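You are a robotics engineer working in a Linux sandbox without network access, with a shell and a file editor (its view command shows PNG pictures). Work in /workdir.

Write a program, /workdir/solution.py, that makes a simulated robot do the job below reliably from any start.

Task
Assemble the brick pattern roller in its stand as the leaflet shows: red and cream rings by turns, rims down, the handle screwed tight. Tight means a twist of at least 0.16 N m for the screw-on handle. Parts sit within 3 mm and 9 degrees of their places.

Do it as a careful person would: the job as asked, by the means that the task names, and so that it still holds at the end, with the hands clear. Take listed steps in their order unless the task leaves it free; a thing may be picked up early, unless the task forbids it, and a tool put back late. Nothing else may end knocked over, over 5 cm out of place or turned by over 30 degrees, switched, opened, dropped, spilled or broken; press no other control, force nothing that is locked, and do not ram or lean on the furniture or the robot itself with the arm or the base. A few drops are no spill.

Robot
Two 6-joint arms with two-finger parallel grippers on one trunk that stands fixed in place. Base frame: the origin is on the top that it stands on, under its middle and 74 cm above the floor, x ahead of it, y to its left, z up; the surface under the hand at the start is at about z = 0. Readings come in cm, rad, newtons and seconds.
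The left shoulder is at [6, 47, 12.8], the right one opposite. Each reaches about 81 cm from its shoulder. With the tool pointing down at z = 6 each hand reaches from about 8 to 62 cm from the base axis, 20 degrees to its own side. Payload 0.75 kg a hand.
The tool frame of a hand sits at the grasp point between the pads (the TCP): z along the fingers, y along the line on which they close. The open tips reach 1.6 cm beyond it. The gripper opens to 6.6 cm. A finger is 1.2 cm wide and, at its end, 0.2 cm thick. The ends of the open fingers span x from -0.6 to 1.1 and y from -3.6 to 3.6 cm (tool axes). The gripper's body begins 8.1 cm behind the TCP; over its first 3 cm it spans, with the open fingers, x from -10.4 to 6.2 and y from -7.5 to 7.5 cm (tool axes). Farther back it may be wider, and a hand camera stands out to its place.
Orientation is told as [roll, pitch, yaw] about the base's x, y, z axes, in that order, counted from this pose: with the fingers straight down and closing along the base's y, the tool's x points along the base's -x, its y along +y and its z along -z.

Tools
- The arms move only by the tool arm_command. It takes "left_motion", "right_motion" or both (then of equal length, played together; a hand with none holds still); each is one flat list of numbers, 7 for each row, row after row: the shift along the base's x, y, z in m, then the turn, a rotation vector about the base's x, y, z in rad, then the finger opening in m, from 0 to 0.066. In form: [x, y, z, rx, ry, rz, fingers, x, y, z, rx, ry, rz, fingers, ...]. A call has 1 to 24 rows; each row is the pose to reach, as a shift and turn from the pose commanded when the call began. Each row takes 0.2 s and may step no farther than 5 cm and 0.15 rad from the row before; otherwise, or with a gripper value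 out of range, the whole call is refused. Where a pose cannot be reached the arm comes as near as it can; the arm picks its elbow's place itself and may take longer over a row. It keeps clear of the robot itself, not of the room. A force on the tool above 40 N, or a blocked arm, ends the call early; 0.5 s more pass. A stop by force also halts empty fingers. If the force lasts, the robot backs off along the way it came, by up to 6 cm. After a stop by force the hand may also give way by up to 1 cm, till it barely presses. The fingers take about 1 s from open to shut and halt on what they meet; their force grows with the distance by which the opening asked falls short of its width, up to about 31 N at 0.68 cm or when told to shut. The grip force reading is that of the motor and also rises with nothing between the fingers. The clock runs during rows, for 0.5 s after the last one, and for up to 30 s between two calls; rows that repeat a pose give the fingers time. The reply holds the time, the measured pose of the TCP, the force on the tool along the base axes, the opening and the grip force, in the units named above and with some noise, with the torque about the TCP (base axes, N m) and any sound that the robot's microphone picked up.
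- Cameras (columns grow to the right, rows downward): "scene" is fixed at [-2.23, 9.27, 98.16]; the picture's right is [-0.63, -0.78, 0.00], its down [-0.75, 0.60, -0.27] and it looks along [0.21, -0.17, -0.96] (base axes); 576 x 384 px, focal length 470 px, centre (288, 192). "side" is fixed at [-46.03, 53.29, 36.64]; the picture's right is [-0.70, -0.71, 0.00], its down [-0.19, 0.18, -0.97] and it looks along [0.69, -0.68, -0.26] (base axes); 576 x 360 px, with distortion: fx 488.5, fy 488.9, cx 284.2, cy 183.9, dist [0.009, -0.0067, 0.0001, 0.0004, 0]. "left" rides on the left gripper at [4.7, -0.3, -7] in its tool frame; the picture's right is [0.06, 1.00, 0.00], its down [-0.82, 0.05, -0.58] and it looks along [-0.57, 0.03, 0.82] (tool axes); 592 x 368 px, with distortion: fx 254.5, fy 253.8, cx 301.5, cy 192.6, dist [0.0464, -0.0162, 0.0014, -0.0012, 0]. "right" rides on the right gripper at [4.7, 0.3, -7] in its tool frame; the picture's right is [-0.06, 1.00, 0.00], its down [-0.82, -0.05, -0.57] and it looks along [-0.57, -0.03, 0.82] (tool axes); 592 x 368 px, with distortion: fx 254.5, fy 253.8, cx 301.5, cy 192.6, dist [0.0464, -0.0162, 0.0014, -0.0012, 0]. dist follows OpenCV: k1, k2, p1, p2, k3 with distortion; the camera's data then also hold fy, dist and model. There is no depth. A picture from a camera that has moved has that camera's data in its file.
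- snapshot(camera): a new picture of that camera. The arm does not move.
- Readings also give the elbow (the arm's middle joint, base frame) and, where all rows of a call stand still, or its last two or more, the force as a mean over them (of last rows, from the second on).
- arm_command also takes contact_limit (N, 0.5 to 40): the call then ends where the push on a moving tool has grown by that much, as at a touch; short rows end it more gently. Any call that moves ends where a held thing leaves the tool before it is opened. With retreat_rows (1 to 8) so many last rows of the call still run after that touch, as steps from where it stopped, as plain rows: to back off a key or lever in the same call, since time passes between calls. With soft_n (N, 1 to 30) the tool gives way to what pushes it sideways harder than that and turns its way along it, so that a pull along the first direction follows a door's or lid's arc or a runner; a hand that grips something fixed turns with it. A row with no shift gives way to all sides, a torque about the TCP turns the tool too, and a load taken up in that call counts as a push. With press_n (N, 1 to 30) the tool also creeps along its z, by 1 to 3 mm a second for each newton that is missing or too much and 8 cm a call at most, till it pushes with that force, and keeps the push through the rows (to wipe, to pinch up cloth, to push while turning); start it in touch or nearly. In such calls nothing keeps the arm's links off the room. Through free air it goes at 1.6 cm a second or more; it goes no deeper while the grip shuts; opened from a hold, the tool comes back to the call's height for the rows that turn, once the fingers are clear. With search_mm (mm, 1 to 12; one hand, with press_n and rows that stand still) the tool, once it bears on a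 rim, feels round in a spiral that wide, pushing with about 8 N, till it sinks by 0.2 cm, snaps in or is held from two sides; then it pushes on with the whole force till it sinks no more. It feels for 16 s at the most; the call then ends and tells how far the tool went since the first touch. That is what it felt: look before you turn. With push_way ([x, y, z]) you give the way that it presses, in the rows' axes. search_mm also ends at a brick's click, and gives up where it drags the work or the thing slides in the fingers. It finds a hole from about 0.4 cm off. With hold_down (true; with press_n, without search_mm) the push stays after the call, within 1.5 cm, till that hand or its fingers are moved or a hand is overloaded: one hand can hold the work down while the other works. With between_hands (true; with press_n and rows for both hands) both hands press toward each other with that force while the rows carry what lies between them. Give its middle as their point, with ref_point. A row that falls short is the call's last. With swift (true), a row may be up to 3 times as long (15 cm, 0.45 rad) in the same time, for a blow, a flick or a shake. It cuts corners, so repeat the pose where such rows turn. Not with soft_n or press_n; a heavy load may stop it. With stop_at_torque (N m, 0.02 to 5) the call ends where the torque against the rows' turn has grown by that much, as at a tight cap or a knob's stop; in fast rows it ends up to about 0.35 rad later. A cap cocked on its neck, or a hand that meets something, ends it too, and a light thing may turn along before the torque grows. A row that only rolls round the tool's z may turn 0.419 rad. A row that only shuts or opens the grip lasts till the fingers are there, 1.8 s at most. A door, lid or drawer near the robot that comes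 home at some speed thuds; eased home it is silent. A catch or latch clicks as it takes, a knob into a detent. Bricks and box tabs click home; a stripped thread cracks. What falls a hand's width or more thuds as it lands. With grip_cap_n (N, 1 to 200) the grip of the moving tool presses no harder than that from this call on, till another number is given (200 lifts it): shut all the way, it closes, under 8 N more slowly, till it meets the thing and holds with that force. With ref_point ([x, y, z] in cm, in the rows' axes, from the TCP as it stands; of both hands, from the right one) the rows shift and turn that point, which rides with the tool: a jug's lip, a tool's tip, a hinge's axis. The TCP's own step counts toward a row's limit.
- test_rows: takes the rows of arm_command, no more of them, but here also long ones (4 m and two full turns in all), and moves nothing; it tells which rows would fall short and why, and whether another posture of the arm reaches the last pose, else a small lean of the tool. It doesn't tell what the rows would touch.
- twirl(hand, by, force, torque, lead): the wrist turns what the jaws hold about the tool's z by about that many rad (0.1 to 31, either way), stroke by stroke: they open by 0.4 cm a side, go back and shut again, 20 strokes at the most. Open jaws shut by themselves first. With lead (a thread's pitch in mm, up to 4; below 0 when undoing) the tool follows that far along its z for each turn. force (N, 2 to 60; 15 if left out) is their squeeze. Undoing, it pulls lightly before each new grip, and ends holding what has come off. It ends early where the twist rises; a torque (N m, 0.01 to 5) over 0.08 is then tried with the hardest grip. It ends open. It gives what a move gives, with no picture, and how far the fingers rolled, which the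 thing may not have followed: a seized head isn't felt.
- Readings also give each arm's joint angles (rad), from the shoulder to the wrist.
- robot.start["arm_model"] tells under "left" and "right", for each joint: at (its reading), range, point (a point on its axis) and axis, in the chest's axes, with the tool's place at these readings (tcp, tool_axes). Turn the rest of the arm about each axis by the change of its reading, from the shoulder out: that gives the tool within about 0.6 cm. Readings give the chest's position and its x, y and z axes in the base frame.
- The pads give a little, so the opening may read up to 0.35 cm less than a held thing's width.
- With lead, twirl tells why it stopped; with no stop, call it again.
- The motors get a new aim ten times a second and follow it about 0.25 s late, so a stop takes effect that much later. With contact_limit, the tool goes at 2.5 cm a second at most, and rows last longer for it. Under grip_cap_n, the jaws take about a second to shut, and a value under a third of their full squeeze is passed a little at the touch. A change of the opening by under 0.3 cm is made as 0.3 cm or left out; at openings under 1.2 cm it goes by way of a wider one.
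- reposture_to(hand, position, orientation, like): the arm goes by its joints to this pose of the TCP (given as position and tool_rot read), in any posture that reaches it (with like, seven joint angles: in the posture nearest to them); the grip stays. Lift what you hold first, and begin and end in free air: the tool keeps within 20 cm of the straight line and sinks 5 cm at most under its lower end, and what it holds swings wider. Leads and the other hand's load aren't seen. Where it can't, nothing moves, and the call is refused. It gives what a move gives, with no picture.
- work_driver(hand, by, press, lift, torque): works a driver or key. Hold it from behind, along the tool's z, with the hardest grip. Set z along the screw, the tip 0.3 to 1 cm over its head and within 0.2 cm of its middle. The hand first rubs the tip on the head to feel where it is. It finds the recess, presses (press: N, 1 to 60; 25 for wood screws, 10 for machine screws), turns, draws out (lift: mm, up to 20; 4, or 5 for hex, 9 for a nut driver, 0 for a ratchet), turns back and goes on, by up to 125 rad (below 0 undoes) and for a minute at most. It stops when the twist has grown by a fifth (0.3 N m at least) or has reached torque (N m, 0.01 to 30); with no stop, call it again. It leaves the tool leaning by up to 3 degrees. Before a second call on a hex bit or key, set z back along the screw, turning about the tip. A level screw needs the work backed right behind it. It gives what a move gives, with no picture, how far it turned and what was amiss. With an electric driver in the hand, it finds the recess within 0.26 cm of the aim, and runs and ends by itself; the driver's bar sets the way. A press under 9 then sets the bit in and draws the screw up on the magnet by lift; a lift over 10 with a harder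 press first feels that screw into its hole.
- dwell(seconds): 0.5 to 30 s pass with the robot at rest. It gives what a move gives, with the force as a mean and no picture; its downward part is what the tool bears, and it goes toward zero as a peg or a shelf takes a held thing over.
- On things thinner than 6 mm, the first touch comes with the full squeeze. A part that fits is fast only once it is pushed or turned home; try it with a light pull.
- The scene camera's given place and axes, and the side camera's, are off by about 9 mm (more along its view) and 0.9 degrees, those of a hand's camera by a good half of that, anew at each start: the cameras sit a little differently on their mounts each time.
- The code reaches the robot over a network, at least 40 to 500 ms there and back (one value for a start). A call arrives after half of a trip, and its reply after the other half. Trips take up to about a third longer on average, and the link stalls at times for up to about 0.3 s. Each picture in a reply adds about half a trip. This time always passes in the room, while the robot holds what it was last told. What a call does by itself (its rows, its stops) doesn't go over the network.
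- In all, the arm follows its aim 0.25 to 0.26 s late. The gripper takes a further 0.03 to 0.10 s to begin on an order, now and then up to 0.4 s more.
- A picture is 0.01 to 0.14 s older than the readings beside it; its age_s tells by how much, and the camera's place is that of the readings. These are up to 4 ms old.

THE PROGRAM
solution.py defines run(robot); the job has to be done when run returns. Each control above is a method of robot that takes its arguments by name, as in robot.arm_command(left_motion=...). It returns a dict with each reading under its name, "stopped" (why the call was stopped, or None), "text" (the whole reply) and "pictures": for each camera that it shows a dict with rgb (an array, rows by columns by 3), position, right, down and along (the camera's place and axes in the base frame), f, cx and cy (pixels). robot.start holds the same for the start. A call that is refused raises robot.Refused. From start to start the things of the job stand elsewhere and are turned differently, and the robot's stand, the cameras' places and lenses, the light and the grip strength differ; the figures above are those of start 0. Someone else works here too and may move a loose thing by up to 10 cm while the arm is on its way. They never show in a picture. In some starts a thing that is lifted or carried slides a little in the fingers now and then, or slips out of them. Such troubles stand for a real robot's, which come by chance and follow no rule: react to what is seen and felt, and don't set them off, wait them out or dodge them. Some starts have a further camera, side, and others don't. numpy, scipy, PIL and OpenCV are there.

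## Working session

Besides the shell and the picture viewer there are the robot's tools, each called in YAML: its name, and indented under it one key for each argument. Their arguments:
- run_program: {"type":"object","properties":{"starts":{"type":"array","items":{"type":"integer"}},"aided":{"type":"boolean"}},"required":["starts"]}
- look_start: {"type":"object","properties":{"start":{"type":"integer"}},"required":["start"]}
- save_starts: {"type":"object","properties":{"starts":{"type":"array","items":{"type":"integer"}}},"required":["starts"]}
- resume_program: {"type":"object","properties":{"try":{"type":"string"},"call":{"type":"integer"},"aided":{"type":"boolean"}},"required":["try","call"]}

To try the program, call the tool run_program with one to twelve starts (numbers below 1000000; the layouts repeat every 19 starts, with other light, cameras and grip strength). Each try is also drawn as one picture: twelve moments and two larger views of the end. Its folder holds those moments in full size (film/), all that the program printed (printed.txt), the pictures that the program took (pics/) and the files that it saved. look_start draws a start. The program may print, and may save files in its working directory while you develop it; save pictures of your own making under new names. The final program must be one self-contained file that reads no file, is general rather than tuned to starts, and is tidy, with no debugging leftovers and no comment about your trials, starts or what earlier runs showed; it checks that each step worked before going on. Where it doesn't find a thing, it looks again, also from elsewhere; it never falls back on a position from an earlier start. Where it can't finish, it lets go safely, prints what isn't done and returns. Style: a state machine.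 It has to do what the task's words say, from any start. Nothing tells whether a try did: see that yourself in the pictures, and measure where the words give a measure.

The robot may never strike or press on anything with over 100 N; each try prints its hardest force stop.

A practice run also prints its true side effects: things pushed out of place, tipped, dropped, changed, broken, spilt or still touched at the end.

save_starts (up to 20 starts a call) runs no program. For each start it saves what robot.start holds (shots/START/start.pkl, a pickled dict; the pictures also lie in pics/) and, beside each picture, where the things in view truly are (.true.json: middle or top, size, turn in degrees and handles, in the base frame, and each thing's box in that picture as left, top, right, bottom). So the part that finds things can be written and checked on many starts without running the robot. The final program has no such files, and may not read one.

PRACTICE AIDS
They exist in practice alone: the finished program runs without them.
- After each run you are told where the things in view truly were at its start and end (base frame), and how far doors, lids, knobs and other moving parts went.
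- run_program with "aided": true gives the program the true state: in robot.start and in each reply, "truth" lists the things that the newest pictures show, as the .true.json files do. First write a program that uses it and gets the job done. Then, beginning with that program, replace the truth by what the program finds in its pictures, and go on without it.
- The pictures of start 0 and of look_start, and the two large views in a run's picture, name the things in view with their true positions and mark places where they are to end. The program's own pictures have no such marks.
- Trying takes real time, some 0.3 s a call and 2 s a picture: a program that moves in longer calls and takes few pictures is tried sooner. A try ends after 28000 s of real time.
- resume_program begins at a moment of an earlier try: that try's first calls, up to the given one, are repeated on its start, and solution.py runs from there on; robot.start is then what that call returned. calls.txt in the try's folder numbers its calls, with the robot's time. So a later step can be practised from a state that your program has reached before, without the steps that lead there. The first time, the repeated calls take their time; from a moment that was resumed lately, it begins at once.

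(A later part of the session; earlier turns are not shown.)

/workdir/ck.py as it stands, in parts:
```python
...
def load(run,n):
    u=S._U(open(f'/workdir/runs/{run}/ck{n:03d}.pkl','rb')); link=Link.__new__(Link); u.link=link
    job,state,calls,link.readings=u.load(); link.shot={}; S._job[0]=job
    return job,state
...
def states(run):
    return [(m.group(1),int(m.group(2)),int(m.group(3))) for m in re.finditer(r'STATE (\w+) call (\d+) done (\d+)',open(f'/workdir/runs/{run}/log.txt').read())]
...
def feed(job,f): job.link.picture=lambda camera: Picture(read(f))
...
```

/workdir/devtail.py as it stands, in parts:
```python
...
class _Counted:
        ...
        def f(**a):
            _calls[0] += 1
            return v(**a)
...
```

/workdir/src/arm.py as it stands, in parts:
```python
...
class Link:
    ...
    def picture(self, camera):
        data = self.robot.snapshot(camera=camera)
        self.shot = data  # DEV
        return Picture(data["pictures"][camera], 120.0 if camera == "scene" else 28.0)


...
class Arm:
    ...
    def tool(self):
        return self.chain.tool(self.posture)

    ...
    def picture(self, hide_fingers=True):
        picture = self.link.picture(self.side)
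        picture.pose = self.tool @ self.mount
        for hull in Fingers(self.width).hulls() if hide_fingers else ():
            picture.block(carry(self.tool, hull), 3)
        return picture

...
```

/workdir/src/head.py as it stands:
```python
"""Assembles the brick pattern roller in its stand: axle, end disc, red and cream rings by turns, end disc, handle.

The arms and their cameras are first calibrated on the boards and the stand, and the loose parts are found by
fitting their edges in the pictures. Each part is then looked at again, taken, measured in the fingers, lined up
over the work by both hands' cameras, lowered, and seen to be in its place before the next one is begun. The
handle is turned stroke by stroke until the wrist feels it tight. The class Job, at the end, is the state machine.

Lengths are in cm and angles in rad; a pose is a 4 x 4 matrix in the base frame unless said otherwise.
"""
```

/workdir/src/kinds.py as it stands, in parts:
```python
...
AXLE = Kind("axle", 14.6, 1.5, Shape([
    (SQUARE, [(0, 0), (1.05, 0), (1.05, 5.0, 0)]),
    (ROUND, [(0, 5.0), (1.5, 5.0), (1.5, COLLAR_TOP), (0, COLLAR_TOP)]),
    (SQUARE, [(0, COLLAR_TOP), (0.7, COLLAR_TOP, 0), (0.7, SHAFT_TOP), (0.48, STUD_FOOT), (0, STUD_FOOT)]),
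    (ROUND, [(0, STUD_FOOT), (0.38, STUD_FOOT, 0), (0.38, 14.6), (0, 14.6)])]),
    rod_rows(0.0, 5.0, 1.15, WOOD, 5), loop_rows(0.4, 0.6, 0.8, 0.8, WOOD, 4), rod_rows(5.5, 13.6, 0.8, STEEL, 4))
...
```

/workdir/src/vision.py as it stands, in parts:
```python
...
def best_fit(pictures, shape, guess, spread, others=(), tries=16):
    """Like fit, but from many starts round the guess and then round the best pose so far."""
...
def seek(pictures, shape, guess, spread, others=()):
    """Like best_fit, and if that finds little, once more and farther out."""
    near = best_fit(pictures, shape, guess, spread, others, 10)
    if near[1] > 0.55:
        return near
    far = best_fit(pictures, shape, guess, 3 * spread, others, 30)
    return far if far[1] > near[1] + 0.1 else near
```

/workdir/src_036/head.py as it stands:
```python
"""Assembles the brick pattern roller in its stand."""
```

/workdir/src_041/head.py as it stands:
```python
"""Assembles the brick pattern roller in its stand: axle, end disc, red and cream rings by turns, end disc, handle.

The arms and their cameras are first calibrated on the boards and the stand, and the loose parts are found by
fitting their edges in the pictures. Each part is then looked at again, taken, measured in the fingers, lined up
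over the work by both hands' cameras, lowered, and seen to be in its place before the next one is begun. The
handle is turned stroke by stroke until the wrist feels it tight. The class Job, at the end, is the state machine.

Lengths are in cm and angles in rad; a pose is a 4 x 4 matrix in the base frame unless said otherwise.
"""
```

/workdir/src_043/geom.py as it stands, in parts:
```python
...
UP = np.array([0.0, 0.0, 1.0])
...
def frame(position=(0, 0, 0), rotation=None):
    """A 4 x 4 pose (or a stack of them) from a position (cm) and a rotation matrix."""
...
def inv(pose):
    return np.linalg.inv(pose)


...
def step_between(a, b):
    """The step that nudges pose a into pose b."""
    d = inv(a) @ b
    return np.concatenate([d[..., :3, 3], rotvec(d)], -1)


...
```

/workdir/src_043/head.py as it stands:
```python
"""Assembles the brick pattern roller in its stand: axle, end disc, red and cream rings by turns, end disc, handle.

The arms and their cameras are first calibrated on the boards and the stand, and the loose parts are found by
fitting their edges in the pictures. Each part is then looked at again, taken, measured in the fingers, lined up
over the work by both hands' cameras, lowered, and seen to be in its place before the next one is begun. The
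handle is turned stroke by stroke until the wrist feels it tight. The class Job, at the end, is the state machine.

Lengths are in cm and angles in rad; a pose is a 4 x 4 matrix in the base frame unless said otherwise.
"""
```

```bash
cd /workdir && cat > t24.py <<'E'
from ck import *
import cv2,time
run='046_start5017'; n=[n for s,n,d in states(run) if s=='carry'][0]
job,_=load(run,n); arm=job.arm
print('lean',np.degrees(np.arccos(-arm.hold[2,2])), arm.hold[:3,3])
def pic(k):
    feed(job,f'/workdir/runs/045_start5017/pics/{k:03d}_right.json'); return arm.picture()
spread=np.repeat((0.2,0.05),3)
for k in (89,170):
    pose,s,_=seek([pic(k)],AXLE.shape,arm.tool@arm.hold,spread); arm.hold=inv(arm.tool)@pose; print(k,round(s,2),inv(arm.hold)[:3,3])
for k in (170,186,195,209,233,251,280,288,293):
    p=pic(k); guess=arm.tool@arm.hold
    pose,s,_=seek([p],AXLE.shape,guess,spread)
    t=time.time()
    F=[best_fit([p],AXLE.shape,guess@frame(h*UP),spread,tries=4) for h in np.arange(-4.5,2.1,0.5)]
    b=max(F,key=lambda f:f[1])
    print(k,'seek %.2f'%s,step_between(guess,pose)[:3],np.array([f[1] for f in F]).round(2),step_between(guess,b[0]),'%.1fs'%(time.time()-t))
E
python t24.py; grep -h "in hand" runs/04[1-6]*/log.txt | awk '{print $4}' | sort -n | awk '{a[NR]=$1} END{print NR,a[1],a[2],a[3],a[int(NR*.01)],a[int(NR*.05)],a[int(NR*.25)],a[int(NR/2)]}'
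```

```text
lean 54.75081405555739 [6.955 0.018 5.269]
89 0.78 [-0.364 -0.014  8.947]
170 0.74 [-0.335 -0.01   8.938]
170 seek 0.74 [-0.004  0.001  0.   ] [0.35 0.33 0.33 0.34 0.37 0.37 0.4  0.42 0.55 0.74 0.57 0.56 0.53 0.56] [-0.002  0.001 -0.     0.     0.     0.001] 0.3s
186 seek 0.24 [-0.085  0.002 -0.08 ] [0.54 0.53 0.65 0.73 0.49 0.42 0.33 0.3  0.26 0.23 0.23 0.2  0.22 0.22] [ 0.017  0.002 -3.029  0.001 -0.004 -0.015] 0.4s
195 seek 0.35 [-0.037  0.075 -0.112] [0.61 0.62 0.58 0.82 0.6  0.52 0.39 0.38 0.36 0.37 0.34 0.34 0.33 0.35] [ 0.171 -0.037 -3.003 -0.003 -0.011 -0.006] 0.4s
209 seek 0.31 [-0.019  0.041 -0.026] [0.57 0.64 0.64 0.81 0.57 0.48 0.39 0.4  0.33 0.31 0.32 0.32 0.34 0.33] [ 0.154 -0.051 -3.001 -0.005 -0.011 -0.005] 0.4s
233 seek 0.32 [-0.225  0.036  0.03 ] [0.57 0.61 0.56 0.78 0.55 0.46 0.46 0.37 0.32 0.32 0.33 0.37 0.36 0.37] [ 0.145  0.024 -3.     0.003 -0.009 -0.   ] 0.4s
251 seek 0.37 [-0.181  0.045  0.055] [0.6  0.64 0.61 0.83 0.59 0.46 0.39 0.37 0.34 0.28 0.33 0.39 0.3  0.33] [-0.012  0.022 -3.015  0.001 -0.004 -0.003] 0.4s
280 seek 0.25 [-0.03   0.125 -0.036] [0.48 0.5  0.49 0.71 0.47 0.43 0.33 0.29 0.26 0.24 0.26 0.24 0.23 0.22] [-0.252  0.083 -3.012  0.008  0.007 -0.01 ] 0.4s
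288 seek 0.25 [ 0.087 -0.046  0.058] [0.5  0.49 0.59 0.71 0.46 0.37 0.32 0.3  0.26 0.25 0.21 0.24 0.23 0.3 ] [-0.182 -0.092 -3.106 -0.008  0.007 -0.013] 0.3s
293 seek 0.27 [-0.391 -0.02  -0.317] [0.6  0.59 0.57 0.75 0.5  0.37 0.3  0.25 0.19 0.17 0.16 0.13 0.16 0.12] [-0.1    0.026 -3.104  0.002  0.003  0.001] 0.3s
735 0.55 0.55 0.55 0.57 0.64 0.71 0.76
```

```bash
cd /workdir && for d in runs/0{37,39,40,41,43}_*; do grep -B2 -E "  pull " $d/log.txt | grep -E "pull " | awk -v d=$(basename $d) '{printf "%s:%s/%s ", (NR==1? d:""),$3,$4} END{if(NR)print ""}'; done | tr '\n' ';' | cut -c1-2500; echo; grep -h TROUBLE runs/0{37,41,43}_*/log.txt | cut -d' ' -f3- | sed 's/red ring\|cream ring\|end disc/washer/' | sort | uniq -c | sort -rn
```

```text
037_start2000:0.77/0.59 ;037_start2001:0.69/-0.02 :0.42/0.21 ;037_start2002:0.29/0.27 ;037_start2003:0.48/0.50 ;037_start2004:0.24/0.14 ;037_start2006:1.02/0.75 ;037_start2007:0.34/0.36 ;037_start2008:0.69/0.72 ;037_start2009:0.53/0.27 ;039_start2002:0.83/-0.05 :0.48/0.15 :0.66/0.52 ;040_start3000:0.73/0.77 ;040_start3002:0.61/0.66 ;040_start3003:0.71/0.74 ;040_start3004:0.38/0.27 ;040_start3006:0.22/0.17 ;041_start3010:1.14/1.11 ;041_start3011:0.25/0.18 ;041_start3012:0.65/0.70 ;041_start3013:0.60/0.53 ;041_start3014:0.18/0.02 :0.23/0.04 :0.15/0.17 ;041_start3015:0.64/0.53 ;041_start3016:0.29/0.29 ;041_start3017:1.19/1.18 ;041_start3018:0.63/0.70 ;041_start3019:0.54/0.56 ;043_start2005:0.58/0.51 ;043_start28:0.25/0.24 ;043_start4000:0.70/0.65 ;043_start4001:0.76/0.59 ;043_start4002:0.41/0.23 ;043_start4003:0.63/0.67 ;043_start4004:0.69/0.51 ;043_start4005:0.64/0.53 ;043_start4006:0.62/0.52 ;043_start4007:0.71/0.71 ;043_start4008:0.94/0.94 ;043_start4009:0.67/0.72 ;

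     15 the axle did not go on -> carry
     10 no washer is within sight and reach -> look_round
      9 the axle lay awkwardly -> set_down
      4 the washer is not as it was seen -> look_round
      4 the axle is not to be seen in its socket -> carry
      3 the handle did not take the thread -> carry
      1 the washer slipped out of the fingers -> check
      1 the washer did not go on -> carry
      1 the axle slipped out of the fingers -> look_round
```

```bash
cd /workdir && grep -h -B2 "  pull " runs/041_start3014/log.txt runs/041_start3011/log.txt runs/043_start28/log.txt runs/037_start2004/log.txt runs/039_start2002/log.txt runs/037_start2001/log.txt runs/041_start3010/log.txt| grep -E "pull|miss" | sed 's/  */ /g' | cut -c1-150; grep -h -E "lower|pull|turned|TROUBLE|fused" runs/041_start3014/log.txt | tail -19 | sed 's/  */ /g' | cut -c1-150
```

```text
555 miss right [-0. 6. 8. -0. 3. 4.] lead [-2. -8. -8. -2. -0. 2.]
555 pull 0.18 0.02 [0.658 0.656 0.656 0.656 0.652] [-3.7, -7.6, -9.0]
580 miss right [-0. 10. 2. 0. -4. -2.] lead [ 2. -1. -13. -4. -3. -7.]
580 pull 0.23 0.04 [0.632 0.633 0.633 0.63 0.625] [-4.6, -10.6, -8.9]
615 miss right [-2. 7. 7. 2. -4. -5.] lead [ -5. -0. -23. 0. 7. -10.]
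615 pull 0.15 0.17 [0.672 0.675 0.677 0.679 0.68 ] [-3.9, -7.7, -9.2]
490 miss right [ 0. 3. 10. -0. -2. 6.] lead [ 3. -6. -14. -0. 2. 3.]
490 pull 0.25 0.18 [0.506 0.561 0.56 0.562 0.56 ] [-4.7, -11.7, -9.7]
483 miss right [ 1. 7. 3. -2. -0. 0.] lead [ 5. -2. -22. -4. 6. -5.]
483 pull 0.25 0.24 [0.704 0.707 0.707 0.707 0.708] [-5.5, -13.2, -11.1]
698 miss right [ 3. 12. -5. -3. 7. 2.] lead [ 3. -3. -19. -3. 4. -1.]
698 pull 0.24 0.14 [0.661 0.663 0.665 0.663 0.662] [-4.9, -11.3, -8.4]
1372 miss right [-0. -2. -1. -2. 5. -0.] lead [ 3. -23. -19. -1. 5. -0.]
1372 pull 0.83 -0.05 [0.619 0.61 0.593 0.519 0.524] [0.1, 0.5, -6.3]
1398 miss right [ 2. 0. 6. -5. -2. 3.] lead [ 4. -25. -21. -2. 4. 1.]
1398 pull 0.48 0.15 [0.563 0.572 0.571 0.566 0.557] [1.5, 7.3, -6.4]
1429 miss right [ 4. 2. -4. -3. 12. 6.] lead [ 3. -23. -20. -0. 5. -1.]
1429 pull 0.66 0.52 [0.485 0.46 0.629 0.638 0.638] [-1.3, -4.5, -8.7]
834 miss right [ 2. 0. -1. -3. 0. 3.] lead [ 2. -23. -17. -2. 5. 5.]
834 pull 0.69 -0.02 [0.58 0.577 0.552 0.497 0.404] [0.1, 0.7, -6.5]
876 miss right [ 5. 1. 6. -8. -0. 4.] lead [ 0. -24. -16. 2. 3. -4.]
876 pull 0.42 0.21 [0.563 0.574 0.576 0.574 0.572] [1.4, 0.0, -10.0]
699 miss right [ 2. -4. -8. -2. 11. 3.] lead [ -2. -17. -35. 1. 17. 1.]
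699 pull 1.14 1.11 [0.564 0.534 0.54 0.694 0.697] [-1.4, -5.2, -9.8]
513 lower 0.0 [-0.05 0.078 -0.018 0.004 0.006 0.001] [0.1, 2.3, 6.5]
536 fused [-0.06 -0.136 0.252 0.009 -0.002 0.003] 0.07 offset [-0.196 -0.113 3.494 -0.029 0.003 0.034]
543 fused [ 0.014 0.045 0.088 0.012 -0. -0.008] 0.06 offset [ 0.007 0.058 2.253 0.003 -0.001 -0.006]
551 lower 0.9 [-0.11 -0.037 0.904 -0.002 0.002 0.004] [1.7, 4.8, 8.6]
552 lower 0.1 [-0.032 0.017 0.749 0.012 -0.006 0.005] [1.9, 4.0, 13.1]
555 pull 0.18 0.02 [0.658 0.656 0.656 0.656 0.652] [-3.7, -7.6, -9.0]
560 TROUBLE the handle did not take the thread -> carry
563 fused [ 0.065 -0.014 -0.016 0.007 -0.001 0.003] 0.07 offset [ 0.23 -0.22 3.886 -0.026 0.007 -0.018]
568 fused [-0.076 -0.042 0.014 0.005 -0.002 -0.008] 0.06 offset [-0.063 -0.038 2.184 -0.005 -0.002 0.011]
576 lower 0.9 [ 0.055 -0.023 0.9 -0.005 -0.001 0.004] [-0.1, 1.7, 5.0]
577 lower 0.1 [ 0.072 0.187 0.692 0.011 -0.002 0.003] [1.1, 5.4, 15.6]
580 pull 0.23 0.04 [0.632 0.633 0.633 0.63 0.625] [-4.6, -10.6, -8.9]
585 TROUBLE the handle did not take the thread -> carry
595 fused [ 0.008 0.049 -0.068 0.011 -0.002 -0.001] 0.07 offset [-0.097 0.009 3.643 -0.043 -0.001 -0.013]
603 fused [-0.061 -0.04 -0.025 0.007 -0.001 0.001] 0.06 offset [-0.075 -0.241 2.158 -0.001 -0.002 0.004]
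611 lower 0.9 [ 0.009 -0.147 0.982 -0.001 0. -0.004] [0.5, 1.8, 5.6]
612 lower 0.1 [-0.026 0.083 0.686 0.012 0.007 0.002] [1.3, 4.0, 13.4]
615 pull 0.15 0.17 [0.672 0.675 0.677 0.679 0.68 ] [-3.9, -7.7, -9.2]
616 turned [ 0.036 0.293 0.746 -0. 0.015 0.005] [3.7, 12.0, 3.3]
```

```bash
cd /workdir; ls; ls src; wc -l src/*.py; cat build.py
```

```text
__pycache__
build.py
cal_an.py
cal_an2.py
cal_run.py
calib_dev.py
ck.py
col.py
dev.py
devtail.py
dims.py
e.py
ed.py
endshots.py
f.py
final_044.py
fing.py
fing2.py
g.py
g2.py
hdim.py
ih.py
kin.py
l.sh
lint.py
lo.py
m.py
mm.py
models_dev.py
mont.py
off.py
ov.py
pics
probe_an.py
probe_an2.py
ringdim.py
runs
s.py
shots
solution.py
src
src_031
src_036
src_041
src_043
src_bak5
start0
stunt.py
stunt_off.py
t1.py
t10.py
t11.py
t12.py
t13.py
t14.py
t15.py
t16.py
t17.py
t18.py
t19.py
t2.py
t20.py
t21.py
t22.py
t23.py
t24.py
t3.py
t4.py
t5.py
t6.py
t7.py
t8.py
t9.py
t_fing.py
t_scene.py
t_scene2.py
v
__pycache__
arm.py
geom.py
head.py
job.py
kinds.py
kinematics.py
planner.py
shapes.py
survey.py
vision.py
world.py
   228 src/arm.py
   124 src/geom.py
     9 src/head.py
   622 src/job.py
    59 src/kinds.py
    56 src/kinematics.py
   123 src/planner.py
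   119 src/shapes.py
   272 src/survey.py
   211 src/vision.py
   166 src/world.py
  1989 total
import sys,re
mods=['geom','shapes','vision','kinds','kinematics','arm','world','survey','planner','job']
final='final' in sys.argv
parts=[open('/workdir/src/head.py').read().strip()]
for m in mods:
    lines=[l for l in open(f'/workdir/src/{m}.py').read().split('\n') if not re.match(r'from (%s) import'%'|'.join(mods),l)]
    if final: lines=[l for l in lines if not l.rstrip().endswith('# DEV')]
    parts.append('\n'.join(lines).strip())
s=parts[0]+'\n'+'\n\n\n'.join(parts[1:])+'\n'
s=re.sub(r'\n{4,}','\n\n\n',s)
if not final: s+=open('/workdir/devtail.py').read()
open('/workdir/solution.py','w').write(s)
compile(s,'solution.py','exec'); print(s.count('\n'),'lines')
```

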